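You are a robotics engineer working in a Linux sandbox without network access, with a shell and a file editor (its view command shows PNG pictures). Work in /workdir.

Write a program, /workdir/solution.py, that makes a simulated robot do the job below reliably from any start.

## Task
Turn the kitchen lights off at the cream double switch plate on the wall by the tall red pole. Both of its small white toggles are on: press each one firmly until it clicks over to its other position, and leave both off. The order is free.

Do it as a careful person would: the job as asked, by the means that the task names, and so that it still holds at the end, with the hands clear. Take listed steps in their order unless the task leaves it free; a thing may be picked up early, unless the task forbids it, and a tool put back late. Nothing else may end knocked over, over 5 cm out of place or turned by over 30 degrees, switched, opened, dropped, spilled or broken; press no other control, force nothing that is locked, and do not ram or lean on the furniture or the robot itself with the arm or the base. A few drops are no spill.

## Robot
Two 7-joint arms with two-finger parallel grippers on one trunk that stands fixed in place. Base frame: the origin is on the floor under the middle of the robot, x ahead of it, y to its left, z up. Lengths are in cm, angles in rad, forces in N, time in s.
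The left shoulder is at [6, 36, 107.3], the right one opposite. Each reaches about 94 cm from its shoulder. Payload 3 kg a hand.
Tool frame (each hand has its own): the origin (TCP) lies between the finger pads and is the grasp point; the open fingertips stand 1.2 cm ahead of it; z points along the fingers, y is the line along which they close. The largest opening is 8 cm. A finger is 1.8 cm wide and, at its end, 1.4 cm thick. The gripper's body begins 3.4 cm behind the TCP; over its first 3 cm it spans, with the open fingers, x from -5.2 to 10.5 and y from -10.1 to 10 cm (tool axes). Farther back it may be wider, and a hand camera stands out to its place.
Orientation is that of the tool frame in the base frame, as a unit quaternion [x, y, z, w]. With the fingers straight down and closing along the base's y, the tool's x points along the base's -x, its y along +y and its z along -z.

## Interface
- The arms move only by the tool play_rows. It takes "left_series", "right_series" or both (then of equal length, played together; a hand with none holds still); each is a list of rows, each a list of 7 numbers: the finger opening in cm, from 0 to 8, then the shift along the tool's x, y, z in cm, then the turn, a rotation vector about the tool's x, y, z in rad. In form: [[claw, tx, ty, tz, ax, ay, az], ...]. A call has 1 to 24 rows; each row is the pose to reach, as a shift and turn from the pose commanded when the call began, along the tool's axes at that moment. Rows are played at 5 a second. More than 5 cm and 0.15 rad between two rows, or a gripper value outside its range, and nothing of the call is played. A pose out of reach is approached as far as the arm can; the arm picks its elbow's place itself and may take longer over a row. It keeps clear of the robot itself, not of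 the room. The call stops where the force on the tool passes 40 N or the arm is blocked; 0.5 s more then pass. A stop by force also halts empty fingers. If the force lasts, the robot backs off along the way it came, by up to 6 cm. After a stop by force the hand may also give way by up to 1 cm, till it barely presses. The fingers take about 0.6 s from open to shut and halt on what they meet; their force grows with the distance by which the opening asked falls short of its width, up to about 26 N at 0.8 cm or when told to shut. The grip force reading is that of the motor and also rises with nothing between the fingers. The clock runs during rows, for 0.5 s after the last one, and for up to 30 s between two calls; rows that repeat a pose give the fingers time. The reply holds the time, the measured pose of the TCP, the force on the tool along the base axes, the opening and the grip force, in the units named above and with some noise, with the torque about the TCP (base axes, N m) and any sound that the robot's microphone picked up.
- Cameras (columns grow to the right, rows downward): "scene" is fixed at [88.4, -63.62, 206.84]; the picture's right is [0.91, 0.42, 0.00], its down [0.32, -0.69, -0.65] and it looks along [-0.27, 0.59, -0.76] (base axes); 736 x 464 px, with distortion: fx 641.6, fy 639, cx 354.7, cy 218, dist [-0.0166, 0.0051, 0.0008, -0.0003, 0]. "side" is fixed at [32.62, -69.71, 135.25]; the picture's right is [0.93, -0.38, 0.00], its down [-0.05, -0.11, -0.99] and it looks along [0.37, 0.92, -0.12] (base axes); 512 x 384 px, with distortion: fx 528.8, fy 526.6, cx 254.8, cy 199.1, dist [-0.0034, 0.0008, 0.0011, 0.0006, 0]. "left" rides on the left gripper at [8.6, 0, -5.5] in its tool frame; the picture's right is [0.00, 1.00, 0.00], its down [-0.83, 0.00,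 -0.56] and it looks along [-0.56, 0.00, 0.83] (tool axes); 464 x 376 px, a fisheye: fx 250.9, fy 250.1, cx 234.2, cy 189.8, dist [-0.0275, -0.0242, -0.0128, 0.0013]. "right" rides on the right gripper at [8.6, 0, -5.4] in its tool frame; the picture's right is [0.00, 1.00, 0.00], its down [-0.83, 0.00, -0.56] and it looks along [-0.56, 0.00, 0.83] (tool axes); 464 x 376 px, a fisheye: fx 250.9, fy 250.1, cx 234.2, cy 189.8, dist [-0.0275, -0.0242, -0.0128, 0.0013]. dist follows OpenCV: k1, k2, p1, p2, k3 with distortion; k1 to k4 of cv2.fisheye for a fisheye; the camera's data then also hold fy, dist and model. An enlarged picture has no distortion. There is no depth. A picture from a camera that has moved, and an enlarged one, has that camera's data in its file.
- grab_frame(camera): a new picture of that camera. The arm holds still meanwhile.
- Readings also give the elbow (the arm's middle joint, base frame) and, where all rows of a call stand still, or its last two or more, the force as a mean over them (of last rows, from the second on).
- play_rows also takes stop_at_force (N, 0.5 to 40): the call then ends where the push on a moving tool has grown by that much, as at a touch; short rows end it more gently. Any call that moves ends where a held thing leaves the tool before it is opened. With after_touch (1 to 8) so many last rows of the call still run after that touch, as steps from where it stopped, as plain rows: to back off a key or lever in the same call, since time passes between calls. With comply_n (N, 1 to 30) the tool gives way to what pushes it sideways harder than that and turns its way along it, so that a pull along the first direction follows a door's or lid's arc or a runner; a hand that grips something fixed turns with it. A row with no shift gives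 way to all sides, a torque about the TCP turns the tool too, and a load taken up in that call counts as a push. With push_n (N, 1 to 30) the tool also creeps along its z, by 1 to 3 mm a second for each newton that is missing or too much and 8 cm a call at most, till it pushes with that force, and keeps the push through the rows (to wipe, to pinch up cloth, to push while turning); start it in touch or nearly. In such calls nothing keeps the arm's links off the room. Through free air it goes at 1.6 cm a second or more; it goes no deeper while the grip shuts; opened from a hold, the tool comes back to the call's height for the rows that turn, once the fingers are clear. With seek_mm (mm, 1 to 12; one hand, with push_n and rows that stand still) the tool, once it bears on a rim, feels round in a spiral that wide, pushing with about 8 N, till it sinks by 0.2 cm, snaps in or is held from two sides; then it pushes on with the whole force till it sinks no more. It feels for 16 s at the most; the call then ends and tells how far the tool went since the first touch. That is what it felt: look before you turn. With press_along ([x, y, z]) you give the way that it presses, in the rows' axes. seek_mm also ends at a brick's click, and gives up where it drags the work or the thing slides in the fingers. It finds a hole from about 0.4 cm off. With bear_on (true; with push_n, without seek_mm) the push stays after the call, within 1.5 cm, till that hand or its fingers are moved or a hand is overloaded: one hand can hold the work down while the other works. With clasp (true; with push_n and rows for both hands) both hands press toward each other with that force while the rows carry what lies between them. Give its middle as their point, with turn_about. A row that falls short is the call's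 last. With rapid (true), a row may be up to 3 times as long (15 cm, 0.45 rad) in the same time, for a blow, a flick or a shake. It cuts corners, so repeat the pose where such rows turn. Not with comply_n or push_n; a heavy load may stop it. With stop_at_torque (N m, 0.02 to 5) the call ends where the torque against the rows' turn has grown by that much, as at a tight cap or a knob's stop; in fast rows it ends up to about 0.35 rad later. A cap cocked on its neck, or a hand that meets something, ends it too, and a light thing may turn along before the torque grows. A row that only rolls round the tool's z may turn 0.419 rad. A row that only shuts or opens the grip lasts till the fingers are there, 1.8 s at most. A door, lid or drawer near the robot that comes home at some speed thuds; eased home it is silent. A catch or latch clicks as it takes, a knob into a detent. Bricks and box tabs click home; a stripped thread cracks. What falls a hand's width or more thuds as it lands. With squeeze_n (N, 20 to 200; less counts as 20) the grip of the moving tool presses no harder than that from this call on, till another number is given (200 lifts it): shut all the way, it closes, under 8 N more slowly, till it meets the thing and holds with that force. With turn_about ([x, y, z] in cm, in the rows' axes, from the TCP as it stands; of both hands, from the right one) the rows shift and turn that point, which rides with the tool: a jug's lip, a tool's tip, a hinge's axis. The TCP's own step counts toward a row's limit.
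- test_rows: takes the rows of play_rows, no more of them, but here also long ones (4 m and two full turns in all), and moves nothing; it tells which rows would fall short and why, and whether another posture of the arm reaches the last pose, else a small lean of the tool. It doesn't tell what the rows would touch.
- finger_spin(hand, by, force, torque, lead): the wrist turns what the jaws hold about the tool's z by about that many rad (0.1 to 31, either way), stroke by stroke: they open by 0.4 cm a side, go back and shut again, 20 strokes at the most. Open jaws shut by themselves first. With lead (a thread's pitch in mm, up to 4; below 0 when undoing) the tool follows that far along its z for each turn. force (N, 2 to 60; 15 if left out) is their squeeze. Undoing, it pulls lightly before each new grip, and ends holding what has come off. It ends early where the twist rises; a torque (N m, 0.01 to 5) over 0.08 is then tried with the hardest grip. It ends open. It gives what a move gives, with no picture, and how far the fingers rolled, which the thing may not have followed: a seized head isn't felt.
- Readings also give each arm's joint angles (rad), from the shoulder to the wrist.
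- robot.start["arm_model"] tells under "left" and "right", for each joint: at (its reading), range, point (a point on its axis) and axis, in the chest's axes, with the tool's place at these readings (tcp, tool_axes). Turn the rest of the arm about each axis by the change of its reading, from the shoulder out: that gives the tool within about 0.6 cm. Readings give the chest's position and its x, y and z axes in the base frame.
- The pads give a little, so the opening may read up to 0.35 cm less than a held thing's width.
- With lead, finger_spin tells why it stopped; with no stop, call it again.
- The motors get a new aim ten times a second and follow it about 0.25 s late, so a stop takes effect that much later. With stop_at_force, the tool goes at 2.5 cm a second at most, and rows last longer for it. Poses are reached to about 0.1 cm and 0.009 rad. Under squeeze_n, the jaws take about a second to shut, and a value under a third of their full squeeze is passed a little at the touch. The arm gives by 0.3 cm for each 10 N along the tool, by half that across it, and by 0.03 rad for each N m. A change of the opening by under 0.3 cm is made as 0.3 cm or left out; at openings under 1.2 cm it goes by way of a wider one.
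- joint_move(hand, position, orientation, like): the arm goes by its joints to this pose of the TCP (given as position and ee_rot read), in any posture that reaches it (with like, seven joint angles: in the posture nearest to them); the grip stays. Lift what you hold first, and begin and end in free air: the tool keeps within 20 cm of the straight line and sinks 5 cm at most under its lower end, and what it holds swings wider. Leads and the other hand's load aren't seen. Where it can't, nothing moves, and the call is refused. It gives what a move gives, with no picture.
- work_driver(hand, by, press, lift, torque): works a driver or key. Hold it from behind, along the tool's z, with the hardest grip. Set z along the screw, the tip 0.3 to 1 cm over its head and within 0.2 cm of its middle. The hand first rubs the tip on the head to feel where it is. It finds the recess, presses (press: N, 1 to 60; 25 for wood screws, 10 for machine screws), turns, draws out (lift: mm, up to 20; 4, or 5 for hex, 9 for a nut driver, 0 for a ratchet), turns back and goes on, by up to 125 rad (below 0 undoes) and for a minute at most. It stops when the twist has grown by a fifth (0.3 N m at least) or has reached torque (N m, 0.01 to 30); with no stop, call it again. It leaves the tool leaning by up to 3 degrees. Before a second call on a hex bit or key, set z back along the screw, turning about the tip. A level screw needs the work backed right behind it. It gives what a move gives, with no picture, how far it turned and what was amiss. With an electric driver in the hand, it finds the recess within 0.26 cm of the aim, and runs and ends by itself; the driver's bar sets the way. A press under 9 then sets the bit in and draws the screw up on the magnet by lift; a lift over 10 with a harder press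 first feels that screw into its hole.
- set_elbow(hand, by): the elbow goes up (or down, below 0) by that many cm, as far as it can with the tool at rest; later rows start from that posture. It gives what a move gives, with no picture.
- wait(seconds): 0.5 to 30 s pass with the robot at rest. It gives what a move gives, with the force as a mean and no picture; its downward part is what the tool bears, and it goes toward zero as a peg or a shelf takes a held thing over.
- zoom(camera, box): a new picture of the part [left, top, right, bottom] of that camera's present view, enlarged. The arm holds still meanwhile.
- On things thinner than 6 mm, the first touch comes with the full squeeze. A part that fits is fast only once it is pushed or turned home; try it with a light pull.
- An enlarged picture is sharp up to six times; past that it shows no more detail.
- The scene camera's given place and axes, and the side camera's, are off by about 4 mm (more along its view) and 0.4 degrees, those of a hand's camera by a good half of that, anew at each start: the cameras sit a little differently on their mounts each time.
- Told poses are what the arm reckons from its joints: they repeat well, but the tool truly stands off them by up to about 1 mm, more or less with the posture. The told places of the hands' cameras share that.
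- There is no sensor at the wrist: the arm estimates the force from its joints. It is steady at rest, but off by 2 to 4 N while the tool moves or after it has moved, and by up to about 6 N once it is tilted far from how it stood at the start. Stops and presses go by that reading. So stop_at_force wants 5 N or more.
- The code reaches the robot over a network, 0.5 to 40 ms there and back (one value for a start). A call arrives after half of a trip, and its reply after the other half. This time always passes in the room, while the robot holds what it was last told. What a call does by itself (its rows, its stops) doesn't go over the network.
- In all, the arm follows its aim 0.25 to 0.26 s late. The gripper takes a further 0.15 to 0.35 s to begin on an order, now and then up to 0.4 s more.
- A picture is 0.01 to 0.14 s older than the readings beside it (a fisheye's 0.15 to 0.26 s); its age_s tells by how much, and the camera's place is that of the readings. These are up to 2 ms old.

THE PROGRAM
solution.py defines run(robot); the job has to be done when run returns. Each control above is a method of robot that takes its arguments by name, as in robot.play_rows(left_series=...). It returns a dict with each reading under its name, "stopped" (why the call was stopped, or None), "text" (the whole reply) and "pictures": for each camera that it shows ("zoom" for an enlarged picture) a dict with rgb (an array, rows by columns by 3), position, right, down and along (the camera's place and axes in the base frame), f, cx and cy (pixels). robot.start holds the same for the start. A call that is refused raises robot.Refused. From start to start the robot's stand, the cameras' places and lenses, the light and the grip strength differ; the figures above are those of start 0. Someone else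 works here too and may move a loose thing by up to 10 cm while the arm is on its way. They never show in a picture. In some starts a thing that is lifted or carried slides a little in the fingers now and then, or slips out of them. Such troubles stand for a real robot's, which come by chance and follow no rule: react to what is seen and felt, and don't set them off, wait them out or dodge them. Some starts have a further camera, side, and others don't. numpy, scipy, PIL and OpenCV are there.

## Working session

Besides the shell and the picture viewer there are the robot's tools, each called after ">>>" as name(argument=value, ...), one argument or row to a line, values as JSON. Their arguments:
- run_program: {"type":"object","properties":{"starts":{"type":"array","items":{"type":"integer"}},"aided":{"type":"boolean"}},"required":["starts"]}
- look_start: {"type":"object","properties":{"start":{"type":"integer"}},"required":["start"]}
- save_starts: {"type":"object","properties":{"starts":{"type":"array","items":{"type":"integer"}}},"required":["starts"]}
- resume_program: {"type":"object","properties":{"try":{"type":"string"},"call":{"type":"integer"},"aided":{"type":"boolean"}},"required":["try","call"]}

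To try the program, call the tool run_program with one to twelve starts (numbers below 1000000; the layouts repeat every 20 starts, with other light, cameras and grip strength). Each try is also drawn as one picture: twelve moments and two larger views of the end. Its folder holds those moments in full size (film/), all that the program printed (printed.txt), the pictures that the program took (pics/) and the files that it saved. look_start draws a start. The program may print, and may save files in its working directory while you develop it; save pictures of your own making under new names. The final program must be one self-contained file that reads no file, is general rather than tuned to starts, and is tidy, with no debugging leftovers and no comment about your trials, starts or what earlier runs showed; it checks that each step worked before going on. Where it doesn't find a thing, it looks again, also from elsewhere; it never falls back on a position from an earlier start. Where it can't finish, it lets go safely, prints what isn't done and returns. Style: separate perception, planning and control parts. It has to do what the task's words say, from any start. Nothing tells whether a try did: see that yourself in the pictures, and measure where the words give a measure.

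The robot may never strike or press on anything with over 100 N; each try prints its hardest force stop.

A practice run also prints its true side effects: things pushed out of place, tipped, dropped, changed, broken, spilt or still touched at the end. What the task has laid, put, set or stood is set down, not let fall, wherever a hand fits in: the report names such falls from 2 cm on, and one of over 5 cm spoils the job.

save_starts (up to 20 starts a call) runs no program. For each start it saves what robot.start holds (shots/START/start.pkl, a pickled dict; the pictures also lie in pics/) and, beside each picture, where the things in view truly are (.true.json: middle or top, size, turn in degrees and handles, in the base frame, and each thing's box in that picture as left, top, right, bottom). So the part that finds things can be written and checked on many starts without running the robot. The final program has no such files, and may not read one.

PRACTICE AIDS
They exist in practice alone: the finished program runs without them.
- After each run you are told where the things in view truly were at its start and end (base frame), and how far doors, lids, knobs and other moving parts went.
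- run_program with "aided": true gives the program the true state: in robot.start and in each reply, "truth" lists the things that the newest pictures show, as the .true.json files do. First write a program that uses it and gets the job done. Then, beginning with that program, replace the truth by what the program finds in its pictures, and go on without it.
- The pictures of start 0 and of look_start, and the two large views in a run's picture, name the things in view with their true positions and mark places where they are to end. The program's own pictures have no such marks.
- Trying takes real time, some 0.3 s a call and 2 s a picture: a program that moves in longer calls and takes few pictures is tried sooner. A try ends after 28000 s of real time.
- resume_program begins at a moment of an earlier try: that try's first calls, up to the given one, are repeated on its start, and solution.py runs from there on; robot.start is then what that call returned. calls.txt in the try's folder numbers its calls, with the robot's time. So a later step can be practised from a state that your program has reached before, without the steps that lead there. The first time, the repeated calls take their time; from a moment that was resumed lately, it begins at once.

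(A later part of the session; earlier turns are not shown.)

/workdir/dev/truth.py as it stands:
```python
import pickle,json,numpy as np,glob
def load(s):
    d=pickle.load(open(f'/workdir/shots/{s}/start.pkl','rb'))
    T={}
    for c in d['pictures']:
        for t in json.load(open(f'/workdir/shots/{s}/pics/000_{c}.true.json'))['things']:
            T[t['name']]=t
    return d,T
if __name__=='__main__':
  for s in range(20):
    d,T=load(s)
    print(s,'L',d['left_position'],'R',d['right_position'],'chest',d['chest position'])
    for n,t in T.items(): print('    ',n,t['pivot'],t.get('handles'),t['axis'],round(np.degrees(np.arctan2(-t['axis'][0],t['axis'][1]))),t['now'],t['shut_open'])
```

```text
go err [-0.03 -0.    0.1 ] None [0.236, 0.475, 0.113, 1.693, 2.409, 0.714, -1.033]
go err [ 0.08 -0.01 -0.11] None [0.168, 0.161, 0.099, 1.983, 2.313, 0.744, -0.909]

start 16: the program ran to its end; ended at 34 s after 33 calls; force stops 1, the hardest at 40 N; side effects: none; picture: runs/003_start16/film.png
truly, at the start (base frame, cm): front kitchen light switch middle [80.8, 6.3, 109.4], turned to 25.0 degrees (shut -25.0, open 25.0); back kitchen light switch middle [84.1, 3.0, 109.4], turned to 25.0 degrees (shut -25.0, open 25.0); laser switch middle [79.0, -22.2, 97.2], turned to -25.0 degrees (shut -25.0, open 25.0)
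truly, at the end (base frame, cm): front kitchen light switch middle [80.8, 6.3, 108.6], turned to -25.0 degrees (shut -25.0, open 25.0); back kitchen light switch middle [84.1, 3.0, 108.6], turned to -25.0 degrees (shut -25.0, open 25.0); laser switch middle [79.0, -22.2, 97.2], turned to -25.0 degrees (shut -25.0, open 25.0); line laser middle [78.6, -22.7, 91.8], turned to 0.0 degrees (shut -80.0, open 60.0); laser bracket middle [87.6, -13.7, 90.1], slid to -0.0 (shut -20.0, open 79.0); bracket clamp knob middle [90.8, -17.3, 90.5], turned to -0.0 degrees (shut 0.0, open 120.0)
truly, parts that move: front kitchen light switch turns from -25 (shut) to 25 (open) degrees: 25 at the start, -25 to 25 on the way, -25 at the end; back kitchen light switch turns from -25 (shut) to 25 (open) degrees: 25 at the start, -25 to 25 on the way, -25 at the end; laser switch turns from -25 (shut) to 25 (open) degrees: -25 at the start, -25 to -25 on the way, -25 at the end; line laser turns from -80 (shut) to 60 (open) degrees: 0 at the start, 0 to 0 on the way, 0 at the end; laser bracket slides from -200 (shut) to 790 (open) mm: -0 at the start, -0 to -0 on the way, -0 at the end; bracket clamp knob turns from 0 (shut) to 120 (open) degrees: -0 at the start, -0 to -0 on the way, -0 at the end
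go err [ 0.01  0.09 -0.  ] None [0.307, 0.052, 0.051, 2.084, 2.412, 0.705, -0.977]
go err [-0.05 -0.05 -0.06] None [0.351, 0.312, 0.068, 1.728, 2.461, 0.562, -0.997]
go err [0.07 0.02 0.06] None [0.344, 0.403, 0.056, 1.794, 2.566, 0.71, -1.131]
go err [ 0.05 -0.01 -0.04] None [0.435, 0.597, 0.072, 1.415, 2.578, 0.497, -1.11]
touch -1.2445079348883215 [-1.1, -0.4, -0.2] stopped in row 16 (right hand): the force on the tool changed by as much as was asked; the commanded pose now lies on the row's line, as far along as the tool got
go err [ 0.01 -0.   -0.02] None [0.44, 0.632, 0.073, 1.367, 2.56, 0.482, -1.091]
gap 0.8328948403863998 [-2.16 -2.07  2.65]
  z [-2.14 -2.15  2.09] [-1.41 -3.68  5.9 ] None [16.6, 25.0]
  z [-2.11 -2.21  1.79] [-1.56 -4.24  4.1 ] None [5.2, 25.0]
  z [-2.14 -2.21  1.69] [-0.21 -4.6   4.3 ] None [2.6, 25.0]
  z [-2.15 -2.05  1.3 ] [ 0.28 -0.71  0.1 ] click [-25.0, 25.0]
go err [-0.01  0.06  0.03] None [0.346, 0.401, 0.056, 1.796, 2.567, 0.705, -1.129]
go err [ 0.01 -0.01 -0.06] None [0.389, 0.635, 0.058, 1.363, 2.445, 0.52, -0.979]
touch -1.2303657992645947 [-3.5, -4.1, 2.6] stopped in row 15 (right hand): the force on the tool passed its limit at 40 N (the readings are from after the stop); the commanded pose is now the measured one
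go err [ 0.02 -0.03 -0.01] None [0.4, 0.686, 0.058, 1.292, 2.436, 0.497, -0.967]
gap 0.7770045199711115 [ 2.4  -2.02  2.66]
  z [ 2.39 -2.06  2.24] [ 0.35 -0.78  8.6 ] None [-25.0, 22.0]
  z [ 2.39 -2.06  2.2 ] [-0.85 -3.82 10.  ] None [-25.0, 21.8]
  z [ 2.44 -2.11  1.38] [-0.14 -1.56  0.4 ] click [-25.0, -25.0]
go err [-0.01  0.01 -0.03] None [0.34, 0.401, 0.061, 1.796, 2.569, 0.703, -1.138]
go err [0.01 0.02 0.02] None [0.29, 0.08, 0.049, 2.072, 2.461, 0.7, -1.021]

start 19: the program ran to its end; ended at 31 s after 30 calls; force stops 0; side effects: none; picture: runs/003_start19/film.png
truly, at the start (base frame, cm): front kitchen light switch middle [80.8, 6.3, 109.4], turned to 25.0 degrees (shut -25.0, open 25.0); back kitchen light switch middle [84.1, 3.0, 109.4], turned to 25.0 degrees (shut -25.0, open 25.0)
truly, at the end (base frame, cm): front kitchen light switch middle [80.8, 6.3, 108.6], turned to -25.0 degrees (shut -25.0, open 25.0); back kitchen light switch middle [84.1, 3.0, 108.6], turned to -25.0 degrees (shut -25.0, open 25.0); laser switch middle [79.0, -22.2, 97.2], turned to -25.0 degrees (shut -25.0, open 25.0); line laser middle [78.6, -22.7, 91.8], turned to 0.0 degrees (shut -80.0, open 60.0); laser bracket middle [87.6, -13.7, 90.1], slid to -0.0 (shut -20.0, open 79.0); bracket clamp knob middle [90.8, -17.3, 90.5], turned to -0.0 degrees (shut 0.0, open 120.0)
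truly, parts that move: front kitchen light switch turns from -25 (shut) to 25 (open) degrees: 25 at the start, -25 to 25 on the way, -25 at the end; back kitchen light switch turns from -25 (shut) to 25 (open) degrees: 25 at the start, -25 to 25 on the way, -25 at the end; laser switch turns from -25 (shut) to 25 (open) degrees: -25 at the start, -25 to -25 on the way, -25 at the end; line laser turns from -80 (shut) to 60 (open) degrees: 0 at the start, 0 to 0 on the way, 0 at the end; laser bracket slides from -200 (shut) to 790 (open) mm: -0 at the start, -0 to -0 on the way, -0 at the end; bracket clamp knob turns from 0 (shut) to 120 (open) degrees: -0 at the start, -0 to -0 on the way, -0 at the end
go err [-0.02 -0.02  0.03] None [0.346, 0.028, -0.009, 2.105, 2.391, 0.712, -0.955]
go err [-0.06  0.11 -0.12] None [0.387, 0.316, 0.024, 1.751, 2.388, 0.639, -0.934]
go err [ 0.04 -0.11  0.03] None [0.375, 0.408, 0.017, 1.806, 2.475, 0.752, -1.058]
go err [-0.06  0.01  0.05] None [0.45, 0.585, 0.038, 1.443, 2.457, 0.555, -0.988]
touch -1.244507934888326 [0.3, -0.9, 1.7] stopped in row 16 (right hand): the force on the tool changed by as much as was asked; the commanded pose now lies on the row's line, as far along as the tool got
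go err [ 0.05 -0.01 -0.02] None [0.459, 0.641, 0.038, 1.367, 2.435, 0.541, -0.965]
gap 0.5108572010455162 [-2.38 -1.73  2.81]
  z [-2.36 -1.84  1.97] [-0.99 -2.26  1.8 ] None [8.6, 25.0]
  z [-2.34 -1.82  1.77] [-0.57  1.13  1.9 ] None [2.7, 25.0]
  z [-2.28 -1.72  1.52] [-0.21  2.05  0.8 ] click [-24.9, 25.0]
go err [ 0.06 -0.01 -0.03] None [0.367, 0.41, 0.026, 1.806, 2.478, 0.761, -1.068]
go err [-0.06 -0.01  0.02] None [0.401, 0.637, 0.024, 1.377, 2.347, 0.586, -0.885]
touch -1.2303657992645942 [2.0, 0.0, 0.7] stopped in row 17 (right hand): the force on the tool changed by as much as was asked; the commanded pose now lies on the row's line, as far along as the tool got
go err [ 0.05  0.02 -0.04] None [0.412, 0.696, 0.024, 1.293, 2.339, 0.562, -0.869]
gap 0.5390611194514218 [ 2.23 -1.72  2.48]
  z [ 2.27 -1.79  1.45] [ 0.99 -0.14  1.2 ] click [-25.0, -24.9]
go err [ 0.06 -0.04 -0.02] None [0.354, 0.41, 0.042, 1.806, 2.478, 0.752, -1.061]
go err [-0.03  0.03  0.02] None [0.305, 0.084, 0.028, 2.089, 2.381, 0.761, -0.97]
```

```bash
cd /workdir; cat > dev/rect.py <<'E'
import sys,glob,pickle; sys.path.insert(0,'/workdir/dev')
import numpy as np,cv2
UP=np.array([0,0,1.])
def proj(p,X):
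    d=X-p['position']; x,y,z=d@p['right'],d@p['down'],d@p['along']
    return p['cx']+p['f']*x/z,p['cy']+p['f']*y/z
def rect(p,c,n,half=8,s=20):
    t=np.cross(n,UP); g=np.arange(-half*s,half*s+1)/s
    X=c+g[None,:,None]*t-g[:,None,None]*UP; u,v=proj(p,X)
    return cv2.remap(p['rgb'],u.astype('f'),v.astype('f'),cv2.INTER_LINEAR)
if __name__=='__main__':
  rows=[]
  for f in sorted(glob.glob('runs/003_*/looks.pkl'))[::2]:
    S=pickle.load(open(f,'rb')); c=(S[0]['a']+S[0]['b'])/2; n=np.array([1,1,0])/2**.5
    rows.append(np.hstack([rect(s['zoom'],c,n) for s in S]))
  cv2.imwrite('dev/v.png',np.vstack(rows)[...,::-1])
E
python3 dev/rect.py
```

```text
(no output)
```

View /workdir/dev/v.png

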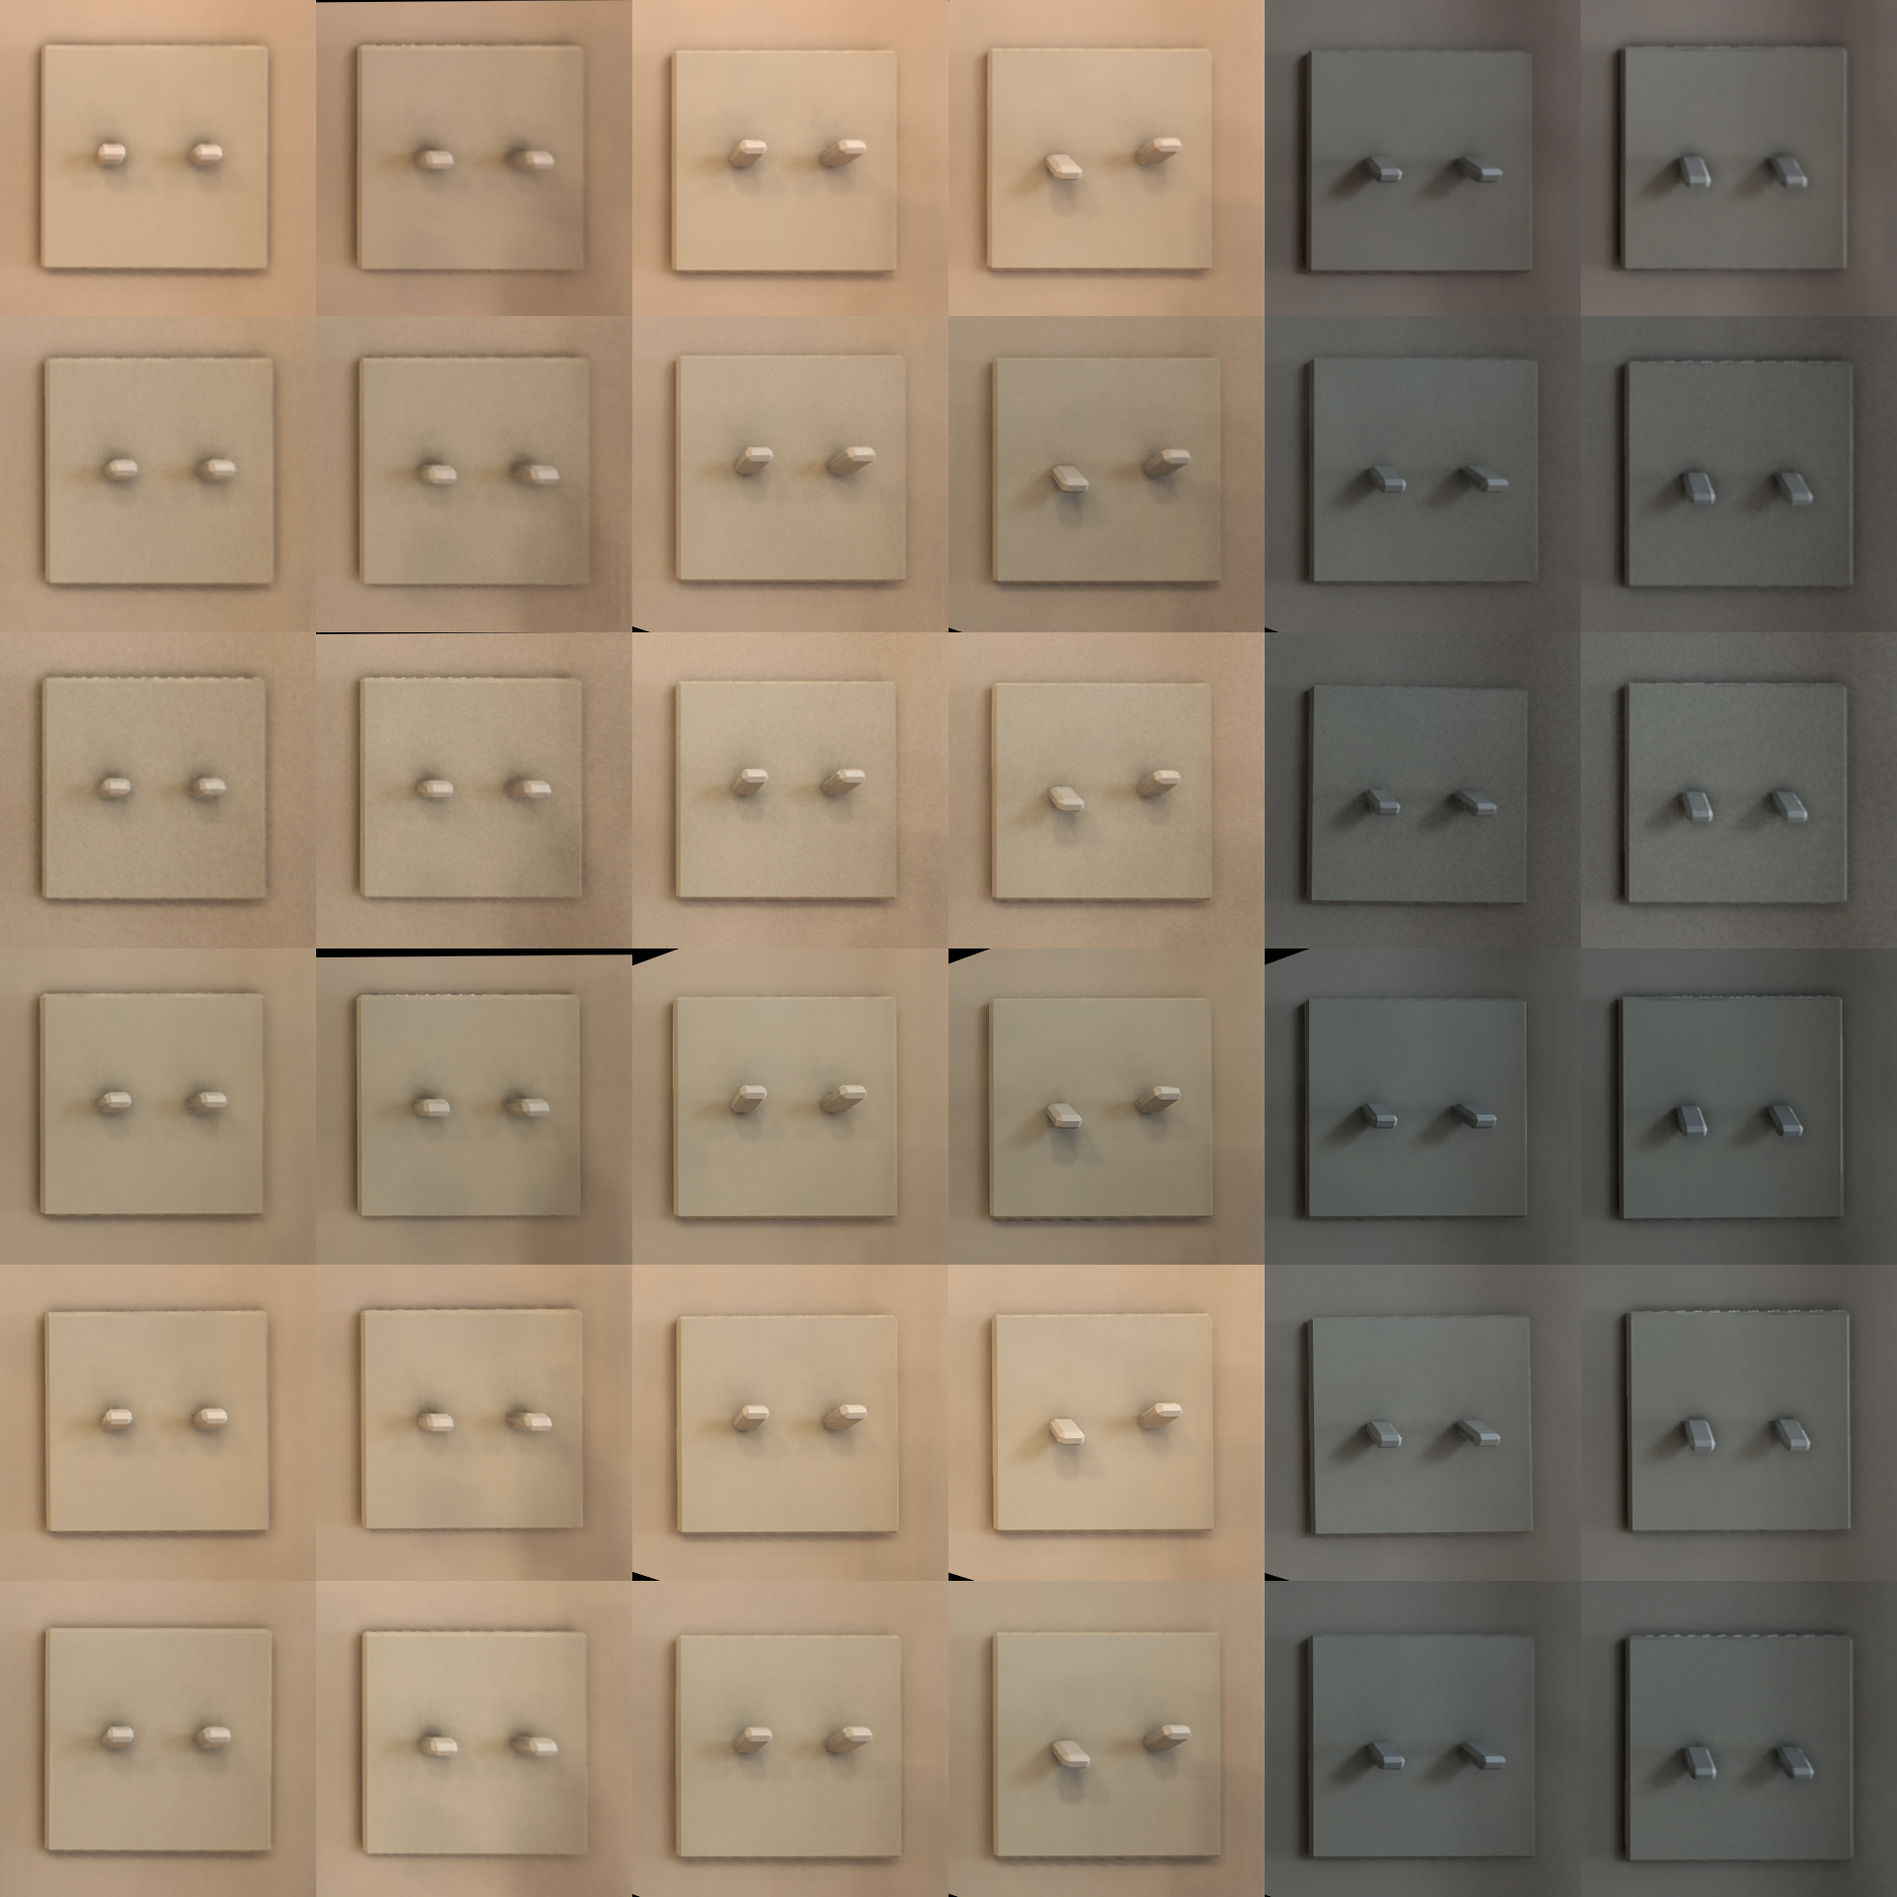

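>>> save_starts(
  starts=[20,21,22,23,24,25,26,27,28,29,30,31,32,33,34,35,36,37,38,39],
)

```text
shots/20: start.pkl, pics/000_scene.true.json, pics/000_right.true.json, pics/000_left.true.json, pics/000_side.true.json
shots/21: start.pkl, pics/000_scene.true.json, pics/000_right.true.json, pics/000_left.true.json, pics/000_side.true.json
shots/22: start.pkl, pics/000_scene.true.json, pics/000_right.true.json, pics/000_left.true.json, pics/000_side.true.json
shots/23: start.pkl, pics/000_scene.true.json, pics/000_right.true.json, pics/000_left.true.json, pics/000_side.true.json
shots/24: start.pkl, pics/000_scene.true.json, pics/000_right.true.json, pics/000_left.true.json, pics/000_side.true.json
shots/25: start.pkl, pics/000_scene.true.json, pics/000_right.true.json, pics/000_left.true.json, pics/000_side.true.json
shots/26: start.pkl, pics/000_scene.true.json, pics/000_right.true.json, pics/000_left.true.json, pics/000_side.true.json
shots/27: start.pkl, pics/000_scene.true.json, pics/000_right.true.json, pics/000_left.true.json, pics/000_side.true.json
shots/28: start.pkl, pics/000_scene.true.json, pics/000_right.true.json, pics/000_left.true.json, pics/000_side.true.json
shots/29: start.pkl, pics/000_scene.true.json, pics/000_right.true.json, pics/000_left.true.json, pics/000_side.true.json
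shots/30: start.pkl, pics/000_scene.true.json, pics/000_right.true.json, pics/000_left.true.json, pics/000_side.true.json
shots/31: start.pkl, pics/000_scene.true.json, pics/000_right.true.json, pics/000_left.true.json, pics/000_side.true.json
shots/32: start.pkl, pics/000_scene.true.json, pics/000_right.true.json, pics/000_left.true.json, pics/000_side.true.json
shots/33: start.pkl, pics/000_scene.true.json, pics/000_right.true.json, pics/000_left.true.json, pics/000_side.true.json
shots/34: start.pkl, pics/000_scene.true.json, pics/000_right.true.json, pics/000_left.true.json, pics/000_side.true.json
shots/35: start.pkl, pics/000_scene.true.json, pics/000_right.true.json, pics/000_left.true.json, pics/000_side.true.json
shots/36: start.pkl, pics/000_scene.true.json, pics/000_right.true.json, pics/000_left.true.json, pics/000_side.true.json
shots/37: start.pkl, pics/000_scene.true.json, pics/000_right.true.json, pics/000_left.true.json, pics/000_side.true.json
shots/38: start.pkl, pics/000_scene.true.json, pics/000_right.true.json, pics/000_left.true.json, pics/000_side.true.json
shots/39: start.pkl, pics/000_scene.true.json, pics/000_right.true.json, pics/000_left.true.json, pics/000_side.true.json
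```

>>> save_starts(
  starts=[140,241,342,443,544,645,746,847,948,1049,1150,1251,1352,1453,1554,1655,1756,1857,1958,2059],
)

```text
shots/140: start.pkl, pics/000_scene.true.json, pics/000_right.true.json, pics/000_left.true.json, pics/000_side.true.json
shots/241: start.pkl, pics/000_scene.true.json, pics/000_right.true.json, pics/000_left.true.json, pics/000_side.true.json
shots/342: start.pkl, pics/000_scene.true.json, pics/000_right.true.json, pics/000_left.true.json, pics/000_side.true.json
shots/443: start.pkl, pics/000_scene.true.json, pics/000_right.true.json, pics/000_left.true.json, pics/000_side.true.json
shots/544: start.pkl, pics/000_scene.true.json, pics/000_right.true.json, pics/000_left.true.json, pics/000_side.true.json
shots/645: start.pkl, pics/000_scene.true.json, pics/000_right.true.json, pics/000_left.true.json, pics/000_side.true.json
shots/746: start.pkl, pics/000_scene.true.json, pics/000_right.true.json, pics/000_left.true.json, pics/000_side.true.json
shots/847: start.pkl, pics/000_scene.true.json, pics/000_right.true.json, pics/000_left.true.json, pics/000_side.true.json
shots/948: start.pkl, pics/000_scene.true.json, pics/000_right.true.json, pics/000_left.true.json, pics/000_side.true.json
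shots/1049: start.pkl, pics/000_scene.true.json, pics/000_right.true.json, pics/000_left.true.json, pics/000_side.true.json
shots/1150: start.pkl, pics/000_scene.true.json, pics/000_right.true.json, pics/000_left.true.json, pics/000_side.true.json
shots/1251: start.pkl, pics/000_scene.true.json, pics/000_right.true.json, pics/000_left.true.json, pics/000_side.true.json
shots/1352: start.pkl, pics/000_scene.true.json, pics/000_right.true.json, pics/000_left.true.json, pics/000_side.true.json
shots/1453: start.pkl, pics/000_scene.true.json, pics/000_right.true.json, pics/000_left.true.json, pics/000_side.true.json
shots/1554: start.pkl, pics/000_scene.true.json, pics/000_right.true.json, pics/000_left.true.json, pics/000_side.true.json
shots/1655: start.pkl, pics/000_scene.true.json, pics/000_right.true.json, pics/000_left.true.json, pics/000_side.true.json
shots/1756: start.pkl, pics/000_scene.true.json, pics/000_right.true.json, pics/000_left.true.json, pics/000_side.true.json
shots/1857: start.pkl, pics/000_scene.true.json, pics/000_right.true.json, pics/000_left.true.json, pics/000_side.true.json
shots/1958: start.pkl, pics/000_scene.true.json, pics/000_right.true.json, pics/000_left.true.json, pics/000_side.true.json
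shots/2059: start.pkl, pics/000_scene.true.json, pics/000_right.true.json, pics/000_left.true.json, pics/000_side.true.json
```

```bash
cd /workdir; python3 - <<'E'
import sys,os; sys.path.insert(0,'dev')
from truth import *
for s in sorted(map(int,os.listdir('shots')))[20:]:
    d,T=load(s); t=T['front kitchen light switch']
    print(s,t['pivot'],t['axis'],t['now'],d['left_position'],d['right_position'],d['pictures']['scene']['position'],d['pictures']['scene']['f'],'side' in d['pictures'])
E
```

```text
20 [77.9, 3.3, 109.0] [-0.71, 0.71, 0.0] 25.0 [45.46, 16.89, 136.45] [49.69, -23.59, 130.52] [ 83.17 -38.66 182.98] 641.6 True
21 [77.9, 10.4, 109.0] [-0.71, 0.71, 0.0] 25.0 [45.11, 17.85, 132.81] [60.55, -28.84, 128.94] [ 80.57 -41.22 182.47] 641.6 True
22 [84.9, 3.3, 109.0] [-0.71, 0.71, 0.0] 25.0 [56.84, 18.29, 130.82] [44.14, -20.1, 136.34] [ 85.24 -54.88 176.16] 641.6 True
23 [81.4, 6.8, 109.0] [-0.71, 0.71, 0.0] 25.0 [44.18, 20.0, 135.75] [56.95, -31.99, 131.68] [ 85.93 -47.52 178.17] 641.6 True
24 [77.9, 3.3, 109.0] [-0.71, 0.71, 0.0] 25.0 [46.6, 13.52, 129.58] [42.95, -22.57, 138.29] [ 88.94 -59.22 213.62] 641.6 True
25 [77.9, 10.4, 109.0] [-0.71, 0.71, 0.0] 25.0 [43.06, 22.31, 131.76] [46.21, -14.73, 136.97] [ 71.75 -46.62 176.24] 641.6 True
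26 [84.9, 3.3, 109.0] [-0.71, 0.71, 0.0] 25.0 [46.44, 14.11, 137.22] [49.73, -27.4, 137.02] [103.9  -74.8  199.19] 641.6 True
27 [81.4, 6.8, 109.0] [-0.71, 0.71, 0.0] 25.0 [45.43, 17.03, 137.38] [58.89, -26.6, 132.19] [ 93.76 -73.05 197.04] 641.6 True
28 [77.9, 3.3, 109.0] [-0.71, 0.71, 0.0] 25.0 [48.28, 21.3, 136.97] [43.32, -21.85, 133.66] [ 73.47 -46.98 182.9 ] 641.6 True
29 [77.9, 10.4, 109.0] [-0.71, 0.71, 0.0] 25.0 [44.93, 18.28, 130.87] [46.44, -13.78, 131.23] [ 75.6  -40.72 179.9 ] 641.6 True
30 [84.9, 3.3, 109.0] [-0.71, 0.71, 0.0] 25.0 [44.02, 20.39, 127.9] [60.75, -31.55, 128.13] [ 28.53  34.89 187.87] 641.6 True
31 [81.4, 6.8, 109.0] [-0.71, 0.71, 0.0] 25.0 [46.59, 13.64, 138.58] [48.39, -23.56, 131.31] [ 79.96 -52.83 175.27] 641.6 True
32 [77.9, 10.4, 109.0] [-0.71, 0.71, 0.0] 25.0 [48.36, 21.4, 133.07] [51.88, -18.36, 136.49] [ 86.44 -34.19 179.51] 641.6 True
33 [84.9, 3.3, 109.0] [-0.71, 0.71, 0.0] 25.0 [45.82, 15.89, 129.14] [50.84, -21.7, 132.31] [ 84.11 -46.8  181.32] 641.6 True
34 [81.4, 6.9, 109.0] [-0.71, 0.71, 0.0] 25.0 [44.97, 18.17, 128.53] [43.3, -21.9, 137.61] [ 75.7  -56.63 174.37] 641.6 True
35 [81.4, 6.9, 109.0] [-0.71, 0.71, 0.0] 25.0 [43.19, 22.05, 130.19] [54.57, -24.93, 130.52] [ 91.97 -75.88 195.48] 641.6 True
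36 [81.4, 6.8, 109.0] [-0.71, 0.71, 0.0] 25.0 [48.77, 24.5, 138.18] [51.31, -24.16, 135.94] [ 88.13 -48.48 173.21] 641.6 True
37 [81.4, 6.8, 109.0] [-0.71, 0.71, 0.0] 25.0 [46.55, 22.42, 131.0] [63.58, -26.96, 128.0] [ 89.46 -34.7  182.02] 641.6 True
38 [81.4, 6.9, 109.0] [-0.71, 0.71, 0.0] 25.0 [43.03, 22.47, 138.54] [45.67, -16.29, 133.17] [ 85.71 -62.78 210.5 ] 641.6 True
39 [81.4, 6.8, 109.0] [-0.71, 0.71, 0.0] 25.0 [43.22, 22.03, 133.53] [44.31, -19.76, 134.35] [ 84.36 -53.99 170.51] 641.6 True
140 [77.9, 3.3, 109.0] [-0.71, 0.71, 0.0] 25.0 [39.74, 10.21, 138.59] [50.96, -21.1, 133.72] [ 84.42 -76.19 197.63] 641.6 True
241 [77.9, 10.4, 109.0] [-0.71, 0.71, 0.0] 25.0 [45.45, 16.77, 129.84] [46.73, -12.91, 127.99] [ 75.13 -38.32 181.5 ] 641.6 True
342 [84.9, 3.3, 109.0] [-0.71, 0.71, 0.0] 25.0 [44.93, 18.28, 133.49] [44.53, -19.28, 138.47] [ 73.15 -50.58 183.78] 641.6 True
443 [81.4, 6.9, 109.0] [-0.71, 0.71, 0.0] 25.0 [53.01, 22.45, 130.22] [51.31, -20.58, 133.75] [ 85.9  -43.52 178.12] 641.6 True
544 [77.9, 3.3, 109.0] [-0.71, 0.71, 0.0] 25.0 [44.46, 19.56, 137.24] [50.05, -28.38, 129.93] [ 80.21 -78.83 200.4 ] 641.6 True
645 [77.9, 10.4, 109.0] [-0.71, 0.71, 0.0] 25.0 [41.77, 24.54, 128.63] [46.52, -13.87, 135.8] [ 84.66 -50.33 163.72] 641.6 True
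746 [84.9, 3.3, 109.0] [-0.71, 0.71, 0.0] 25.0 [45.19, 17.66, 134.06] [41.21, -25.55, 136.3] [ 77.38 -63.91 173.56] 641.6 True
847 [81.4, 6.9, 109.0] [-0.71, 0.71, 0.0] 25.0 [43.35, 21.84, 136.59] [45.82, -15.95, 137.97] [ 73.03 -47.86 179.96] 641.6 True
948 [77.9, 3.3, 109.0] [-0.71, 0.71, 0.0] 25.0 [45.82, 15.86, 128.63] [56.51, -34.44, 135.85] [ 88.41 -53.21 174.25] 641.6 True
1049 [77.9, 10.4, 109.0] [-0.71, 0.71, 0.0] 25.0 [43.59, 21.25, 137.16] [59.0, -20.7, 128.35] [ 84.63 -41.71 172.43] 641.6 True
1150 [84.9, 3.3, 109.0] [-0.71, 0.71, 0.0] 25.0 [45.89, 15.7, 130.91] [52.08, -21.97, 136.24] [ 69.08 -62.05 169.88] 641.6 True
1251 [81.4, 6.8, 109.0] [-0.71, 0.71, 0.0] 25.0 [52.08, 16.69, 136.15] [60.41, -31.21, 131.86] [109.25 -29.92 173.89] 641.6 True
1352 [77.9, 10.4, 109.0] [-0.71, 0.71, 0.0] 25.0 [42.9, 22.65, 135.64] [46.72, -13.02, 130.28] [ 85.21 -60.23 206.87] 641.6 True
1453 [84.9, 3.3, 109.0] [-0.71, 0.71, 0.0] 25.0 [46.76, 13.03, 137.53] [44.33, -19.73, 135.84] [ 82.83 -48.76 182.22] 641.6 True
1554 [81.4, 6.9, 109.0] [-0.71, 0.71, 0.0] 25.0 [43.09, 22.26, 130.27] [45.85, -15.84, 135.49] [ 78.12 -46.42 179.28] 641.6 True
1655 [81.4, 6.9, 109.0] [-0.71, 0.71, 0.0] 25.0 [45.83, 15.88, 137.2] [56.57, -30.12, 133.46] [ 83.   -52.46 173.58] 641.6 True
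1756 [81.4, 6.8, 109.0] [-0.71, 0.71, 0.0] 25.0 [44.94, 18.25, 129.53] [55.34, -28.38, 133.8] [ 85.23 -53.8  169.8 ] 641.6 True
1857 [81.4, 6.9, 109.0] [-0.71, 0.71, 0.0] 25.0 [45.16, 17.79, 128.17] [49.47, -26.24, 136.5] [ 79.28 -42.83 184.61] 641.6 True
1958 [81.4, 6.8, 109.0] [-0.71, 0.71, 0.0] 25.0 [43.15, 22.26, 136.1] [45.13, -17.76, 130.14] [ 76.25 -58.83 167.26] 641.6 True
2059 [81.4, 6.9, 109.0] [-0.71, 0.71, 0.0] 25.0 [55.23, 18.05, 132.31] [44.95, -18.25, 137.35] [ 85.77 -37.23 184.48] 641.6 True
```

```bash
cd /workdir; cat > dev/perc.py <<'E'
import itertools
from dataclasses import dataclass

import cv2
import numpy as np
from scipy import ndimage
from scipy.optimize import least_squares
from scipy.spatial.transform import Rotation

UP = np.array([0.0, 0.0, 1.0])
TOGGLE_PITCH = 4.6
TOGGLE_MIDDLE = 0.9

def unit(v):
    return v / np.linalg.norm(v, axis=-1, keepdims=True)


class View:
    """A picture together with the camera that took it."""

    def __init__(self, picture):
        self.rgb = np.asarray(picture["rgb"])
        self.origin = np.asarray(picture["position"], float)
        self.axes = np.array([picture[k] for k in ("right", "down", "along")], float)
        self.focal = float(picture["f"])
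        self.matrix = np.array([[self.focal, 0, picture["cx"]],
                                [0, picture.get("fy", self.focal), picture["cy"]],
                                [0, 0, 1]], float)
        self.lens = cv2.fisheye if picture.get("model") == "fisheye" else cv2
        self.dist = np.asarray(picture.get("dist", np.zeros(5)), float)
        self.shade = np.log(self.rgb.mean(axis=2, dtype=np.float32) + 8)

    def rays(self, pixels):
        pixels = np.asarray(pixels, float).reshape(-1, 1, 2)
        flat = self.lens.undistortPoints(pixels, self.matrix, self.dist).reshape(-1, 2)
        return unit(np.c_[flat, np.ones(len(flat))] @ self.axes)

    def pixels(self, points):
        local = (np.reshape(points, (-1, 1, 3)) - self.origin) @ self.axes.T
        zero = np.zeros(3)
        found = self.lens.projectPoints(local, zero, zero, self.matrix, self.dist)[0]
        return found.reshape(*np.shape(points)[:-1], 2)


def meet(origins, rays):
    """The point nearest to some lines, and how far each passes from it."""
    across = [np.eye(len(r)) - np.outer(r, r) for r in rays]
    point = np.linalg.lstsq(sum(across), sum(a @ o for a, o in zip(across, origins)), rcond=None)[0]
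    return point, np.array([np.linalg.norm(a @ (point - o)) for a, o in zip(across, origins)])


def slopes(image, sigma):
    return (ndimage.gaussian_filter(image, sigma, order=(0, 1)),
            ndimage.gaussian_filter(image, sigma, order=(1, 0)))


def lone_spots(view, most=16, debug=False):
    """Small marks that stand alone on an even, pale ground."""
    gx, gy = slopes(view.shade, 1.0)
    xx, xy, yy = (ndimage.gaussian_filter(p, 2.8) for p in (gx * gx, gx * gy, gy * gy))
    spot = np.sqrt(np.maximum((xx + yy) / 2 - np.hypot((xx - yy) / 2, xy), 0))
    colour = cv2.GaussianBlur(view.rgb.astype(np.float32), (0, 0), 1.0) + 8
    turn = np.linspace(0, 2 * np.pi, 24, endpoint=False)
    radius = 7 if view.lens is cv2.fisheye else 10
    ring_u, ring_v = (np.round(radius * f(turn)).astype(int) for f in (np.cos, np.sin))
    peaks = (spot == ndimage.maximum_filter(spot, 9)) & (spot > 0.005)
    peaks[:radius] = peaks[-radius:] = peaks[:, :radius] = peaks[:, -radius:] = False
    found = []
    for v, u in zip(*np.nonzero(peaks)):
        ring = colour[v + ring_v, u + ring_u]
        ground = np.median(ring, axis=0)
        uneven = np.percentile(np.abs(np.log(ring / ground)).max(axis=1), 75)
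        if ground.min() > 0.45 * ground.max() and ground.max() > 50 and uneven < 0.16:
            found.append((spot[v, u] / (uneven + 0.03), u, v,spot[v,u],uneven))
    found = np.array(sorted(found, reverse=True)[:most]).reshape(-1, 5)
    return found
E
cat > dev/t_spots.py <<'E'
import sys,os; sys.path.insert(0,'dev')
from truth import *
from perc import *
np.set_printoptions(precision=3,suppress=True,linewidth=200)
for s in sorted(map(int,os.listdir('shots'))):
    d,T=load(s); out=f'{s:5d}'
    X=np.array([T[k+' kitchen light switch']['centre'] for k in ('front','back')])
    for c in ('scene','side','left','right'):
        v=View(d['pictures'][c]); f=lone_spots(v,99); px=v.pixels(X); out+=f' | {c[:2]} n={len(f):2d}'
        for p in px:
            e=np.linalg.norm(f[:,1:3]-p,axis=1); k=e.argmin()
            out+=f' #{k:<2d} {f[k,0]:.2f} {f[k,3]*1000:3.0f}' if e[k]<(9 if c=='scene' else 7) else '  -          '
    print(out)
E
python3 dev/t_spots.py
```

```text
    0 | sc n=99 #5  0.69  59 #1  1.03  82 | si n=99 #2  0.49  44 #1  0.75  47 | le n=99 #0  0.81  60 #4  0.54  65 | ri n=99  -            -          
    1 | sc n=94  -            -           | si n=30 #2  0.51  40 #1  0.62  40 | le n=54 #3  0.60  62  -           | ri n=99 #31 0.26  20 #11 0.47  23
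    2 | sc n=89 #5  0.93  63 #4  1.04  71 | si n=99 #2  0.43  29 #3  0.41  28 | le n=65 #1  1.03  64 #0  1.28  58 | ri n=99 #6  0.53  33 #12 0.43  19
    3 | sc n=99  -            -           | si n=99 #3  0.65  69 #3  0.65  69 | le n=99 #2  0.75  47 #3  0.65  34 | ri n=99 #19 0.51  27 #30 0.34  25
    4 | sc n=99 #6  0.64  59 #5  0.66  50 | si n=28 #2  0.36  25 #1  0.38  32 | le n=99 #1  1.22  65 #2  1.11  63 | ri n=99  -            -          
    5 | sc n=99 #1  1.29  70 #3  1.08  64 | si n=32 #3  0.81  58 #4  0.64  38 | le n=63 #1  0.98  54 #0  1.02  54 | ri n=95 #12 0.55  38 #14 0.46  29
    6 | sc n=75 #5  0.61  53 #6  0.56  56 | si n=38 #6  0.47  33 #7  0.34  34 | le n=71 #2  0.61  50  -           | ri n=99  -           #4  0.78  48
    7 | sc n=99 #10 0.47  38 #11 0.32  39 | si n=65 #8  0.53  36  -           | le n=69 #1  0.53  29  -           | ri n=99  -            -          
    8 | sc n=99 #4  0.59  54 #5  0.54  52 | si n=49 #1  0.62  41 #2  0.51  39 | le n=68 #2  0.93  53 #1  1.01  62 | ri n=99 #26 0.33  24 #10 0.56  32
    9 | sc n=99 #3  0.78  51 #4  0.69  60 | si n=52 #10 0.48  27 #11 0.39  27 | le n=99  -            -           | ri n=99 #22 0.31  23  -          
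   10 | sc n=99 #8  0.55  41 #7  0.80  50 | si n=38 #2  0.73  49 #3  0.59  35 | le n=99 #1  0.98  67 #2  0.87  50 | ri n=99  -            -          
   11 | sc n=99 #7  0.58  70 #3  0.90  78 | si n=83 #9  0.34  26 #8  0.34  27 | le n=81 #1  0.75  49 #0  0.93  60 | ri n=99  -            -          
   12 | sc n=99 #7  0.68  45 #6  0.73  60 | si n=53 #5  0.42  37 #7  0.34  31 | le n=53 #0  0.88  53  -           | ri n=99 #18 0.40  26 #11 0.49  32
   13 | sc n=99 #5  0.75  60 #9  0.48  55 | si n=59 #2  0.63  37 #6  0.31  39 | le n=68  -            -           | ri n=99 #14 0.41  26 #56 0.15  10
   14 | sc n=99 #4  0.94  65 #3  1.02  88 | si n=99 #5  0.54  42 #6  0.40  30 | le n=66 #4  0.45  45  -           | ri n=99  -            -          
   15 | sc n=76 #8  0.65  51 #5  0.74  58 | si n=48 #6  0.41  29 #5  0.53  35 | le n=70 #7  0.46  38 #0  1.10  60 | ri n=99 #16 0.45  27 #18 0.42  27
   16 | sc n=90 #8  0.70  56 #7  0.77  67 | si n=65 #13 0.47  75  -           | le n=62  -            -           | ri n=99 #12 0.43  25 #19 0.36  20
   17 | sc n=87 #4  0.68  50 #6  0.60  47 | si n=23 #1  0.54  33 #2  0.45  31 | le n=60 #2  0.70  40 #0  1.09  73 | ri n=99  -            -          
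   18 | sc n=99 #4  0.76  62 #3  1.10  78 | si n=62 #1  0.97  63 #3  0.76  43 | le n=67 #1  1.02  75 #2  0.95  83 | ri n=99  -            -          
   19 | sc n=99 #3  1.04  61 #4  0.76  61 | si n=75 #8  0.61  47 #11 0.38  32 | le n=64 #2  0.83  57 #0  0.90  60 | ri n=99 #19 0.33  22  -          
   20 | sc n=94 #3  1.01  70  -           | si n=95  -           #9  0.50  64 | le n=69 #3  0.81  43 #4  0.65  51 | ri n=99 #46 0.17  10  -          
   21 | sc n=99 #4  1.04  74 #6  0.88  75 | si n=86 #2  0.52  40 #1  0.81  47 | le n=73 #0  0.87  56 #1  0.78  52 | ri n=99 #18 0.42  27 #14 0.45  34
   22 | sc n=88 #4  0.86  51 #6  0.58  47 | si n=64  -            -           | le n=64  -            -           | ri n=99  -           #16 0.55  32
   23 | sc n=99 #5  0.70  61 #4  0.77  67 | si n=88 #0  0.64  39 #1  0.54  32 | le n=99 #4  0.92  55 #1  1.13  61 | ri n=99 #18 0.36  22 #5  0.56  29
   24 | sc n=99 #1  1.46  91 #4  0.91  87 | si n=57 #6  0.39  33 #5  0.40  28 | le n=77 #1  0.77  56 #0  0.98  55 | ri n=99  -            -          
   25 | sc n=64 #3  0.95  54 #4  0.67  59 | si n=99 #7  0.51  33 #9  0.41  34 | le n=99 #0  0.89  56 #1  0.82  61 | ri n=99  -            -          
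   26 | sc n=85 #5  1.15  68  -           | si n=99 #1  0.48  30 #0  0.74  53 | le n=99 #1  0.93  65 #0  1.10  57 | ri n=99  -            -          
   27 | sc n=99 #2  0.89  53 #0  0.90  64 | si n=99 #2  0.82  80 #15 0.39  73 | le n=68 #1  0.87  47 #0  1.10  58 | ri n=99 #29 0.30  24 #14 0.45  31
   28 | sc n=87 #4  0.75  63 #5  0.70  59 | si n=99 #9  0.59  42 #10 0.46  41 | le n=55 #0  0.79  54  -           | ri n=99  -            -          
   29 | sc n=85 #3  0.91  71 #5  0.83  82 | si n=71  -            -           | le n=70 #4  0.71  50 #1  1.02  59 | ri n=99  -            -          
   30 | sc n=99  -           #8  0.79  70 | si n=99 #4  0.70  41 #3  0.81  52 | le n=99  -           #0  1.48  65 | ri n=99 #20 0.41  28 #21 0.40  25
   31 | sc n=70  -            -           | si n=44 #8  0.42  33 #7  0.42  36 | le n=68 #2  0.83  59 #0  1.42  75 | ri n=99 #35 0.28  21  -          
   32 | sc n=93 #3  1.09  63 #4  0.98  60 | si n=29 #0  0.56  40 #1  0.48  32 | le n=59 #0  1.32  67 #1  1.20  72 | ri n=99 #17 0.45  28  -          
   33 | sc n=81 #4  1.00  66 #6  0.77  74 | si n=99 #9  0.28  25 #8  0.31  28 | le n=76 #6  0.49  36 #0  0.82  55 | ri n=99 #82 0.10  18  -          
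   34 | sc n=99 #4  0.98  61 #7  0.65  51 | si n=64  -            -           | le n=99 #0  0.85  55 #1  0.70  43 | ri n=99  -            -          
   35 | sc n=99 #3  0.68  52 #2  0.83  58 | si n=58 #10 0.30  34  -           | le n=66 #0  0.93  64 #1  0.90  53 | ri n=99 #26 0.30  21 #12 0.39  30
   36 | sc n=99 #7  0.50  48 #5  0.71  57 | si n=46 #7  0.39  35  -           | le n=55 #0  0.76  46  -           | ri n=99 #20 0.37  24  -          
   37 | sc n=93 #3  1.15  74 #6  0.76  61 | si n=58 #3  0.88  48 #5  0.54  31 | le n=99  -            -           | ri n=99 #24 0.38  27 #11 0.50  24
   38 | sc n=92 #0  1.38  82 #1  1.15  76 | si n=44 #7  0.55  40 #8  0.44  34 | le n=99  -           #0  1.16  76 | ri n=99  -            -          
   39 | sc n=99 #4  0.74  54 #5  0.73  57 | si n=52 #3  0.48  34 #5  0.43  33 | le n=99 #3  0.67  47  -           | ri n=99  -            -          
  140 | sc n=99 #3  0.89  71 #4  0.85  76 | si n=55 #7  0.77  62 #9  0.65  58 | le n=99 #6  0.55  45 #0  1.00  79 | ri n=99  -            -          
  241 | sc n=99 #4  0.74  66 #3  0.85  72 | si n=99  -            -           | le n=66 #4  0.58  41 #0  0.92  84 | ri n=99  -            -          
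  342 | sc n=99 #3  1.05  62 #5  0.80  55 | si n=27 #4  0.39  30 #3  0.51  41 | le n=99 #0  1.48  84  -           | ri n=99  -           #7  0.56  38
  443 | sc n=88 #3  0.88  63 #5  0.73  64 | si n=33 #2  0.51  32 #4  0.37  35 | le n=99  -            -           | ri n=99 #39 0.26  15  -          
  544 | sc n=99 #2  0.90  64 #1  0.97  63 | si n=64 #9  0.75  41 #10 0.43  38 | le n=61 #0  0.86  45  -           | ri n=99 #10 0.54  33 #17 0.42  29
  645 | sc n=62 #6  0.57  49 #7  0.49  44 | si n=99 #3  0.59  39 #2  0.62  36 | le n=65 #4  0.60  51  -           | ri n=99  -            -          
  746 | sc n=99 #12 0.49  38 #10 0.65  43 | si n=86  -            -           | le n=97 #5  0.68  42 #0  1.02  55 | ri n=99  -            -          
  847 | sc n=99 #3  0.91  62 #4  0.69  56 | si n=99 #2  0.53  38 #1  0.66  37 | le n=70 #0  1.03  66 #1  0.87  73 | ri n=99  -            -          
  948 | sc n=99 #4  0.72  62 #3  0.72  52 | si n=70 #3  0.44  32 #2  0.51  33 | le n=64 #3  0.67  48 #1  0.79  49 | ri n=99 #22 0.50  24 #26 0.45  21
 1049 | sc n=99 #3  0.63  62 #2  0.69  61 | si n=65  -            -           | le n=75 #1  0.54  35 #0  0.86  43 | ri n=99 #13 0.43  34 #27 0.30  22
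 1150 | sc n=99  -           #10 0.52  51 | si n=42  -            -           | le n=68 #5  0.71  53 #0  1.35  78 | ri n=99  -            -          
 1251 | sc n=99 #6  0.61  62 #9  0.44  58 | si n=25 #3  0.42  35 #1  0.60  42 | le n=63 #0  1.18  61 #1  1.15  49 | ri n=99 #8  0.40  30 #10 0.37  22
 1352 | sc n=99 #1  0.97  69 #3  0.85  75 | si n=99 #2  0.54  39 #3  0.54  36 | le n=60 #1  1.04  74 #0  1.43  71 | ri n=99  -            -          
 1453 | sc n=66 #6  1.12  65 #7  0.93  64 | si n=38 #1  0.48  33 #0  0.60  43 | le n=75 #2  0.93  53 #3  0.83  45 | ri n=99  -            -          
 1554 | sc n=99  -            -           | si n=40 #2  0.68  43 #1  0.75  42 | le n=99 #1  0.78  42  -           | ri n=99  -            -          
 1655 | sc n=97 #3  0.69  53 #5  0.49  52 | si n=52  -            -           | le n=99 #4  0.71  51 #1  1.06  65 | ri n=99 #13 0.33  23 #26 0.26  16
 1756 | sc n=99 #5  0.56  51 #7  0.40  42 | si n=99 #6  0.42  33 #5  0.52  36 | le n=83 #0  0.93  62 #4  0.71  42 | ri n=99 #27 0.30  21 #22 0.32  19
 1857 | sc n=99 #5  1.05  61 #3  1.08  66 | si n=99 #8  0.36  34  -           | le n=99 #1  0.76  54 #0  0.79  46 | ri n=99 #14 0.39  22  -          
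 1958 | sc n=99 #5  0.56  49 #4  0.57  45 | si n=97 #4  0.62  41 #2  0.72  45 | le n=67 #0  0.88  55  -           | ri n=99  -            -          
 2059 | sc n=99 #3  1.10  73 #6  0.81  68 | si n=80 #5  0.47  33 #4  0.58  34 | le n=98 #0  0.95  60 #6  0.49  59 | ri n=99  -            -          
```

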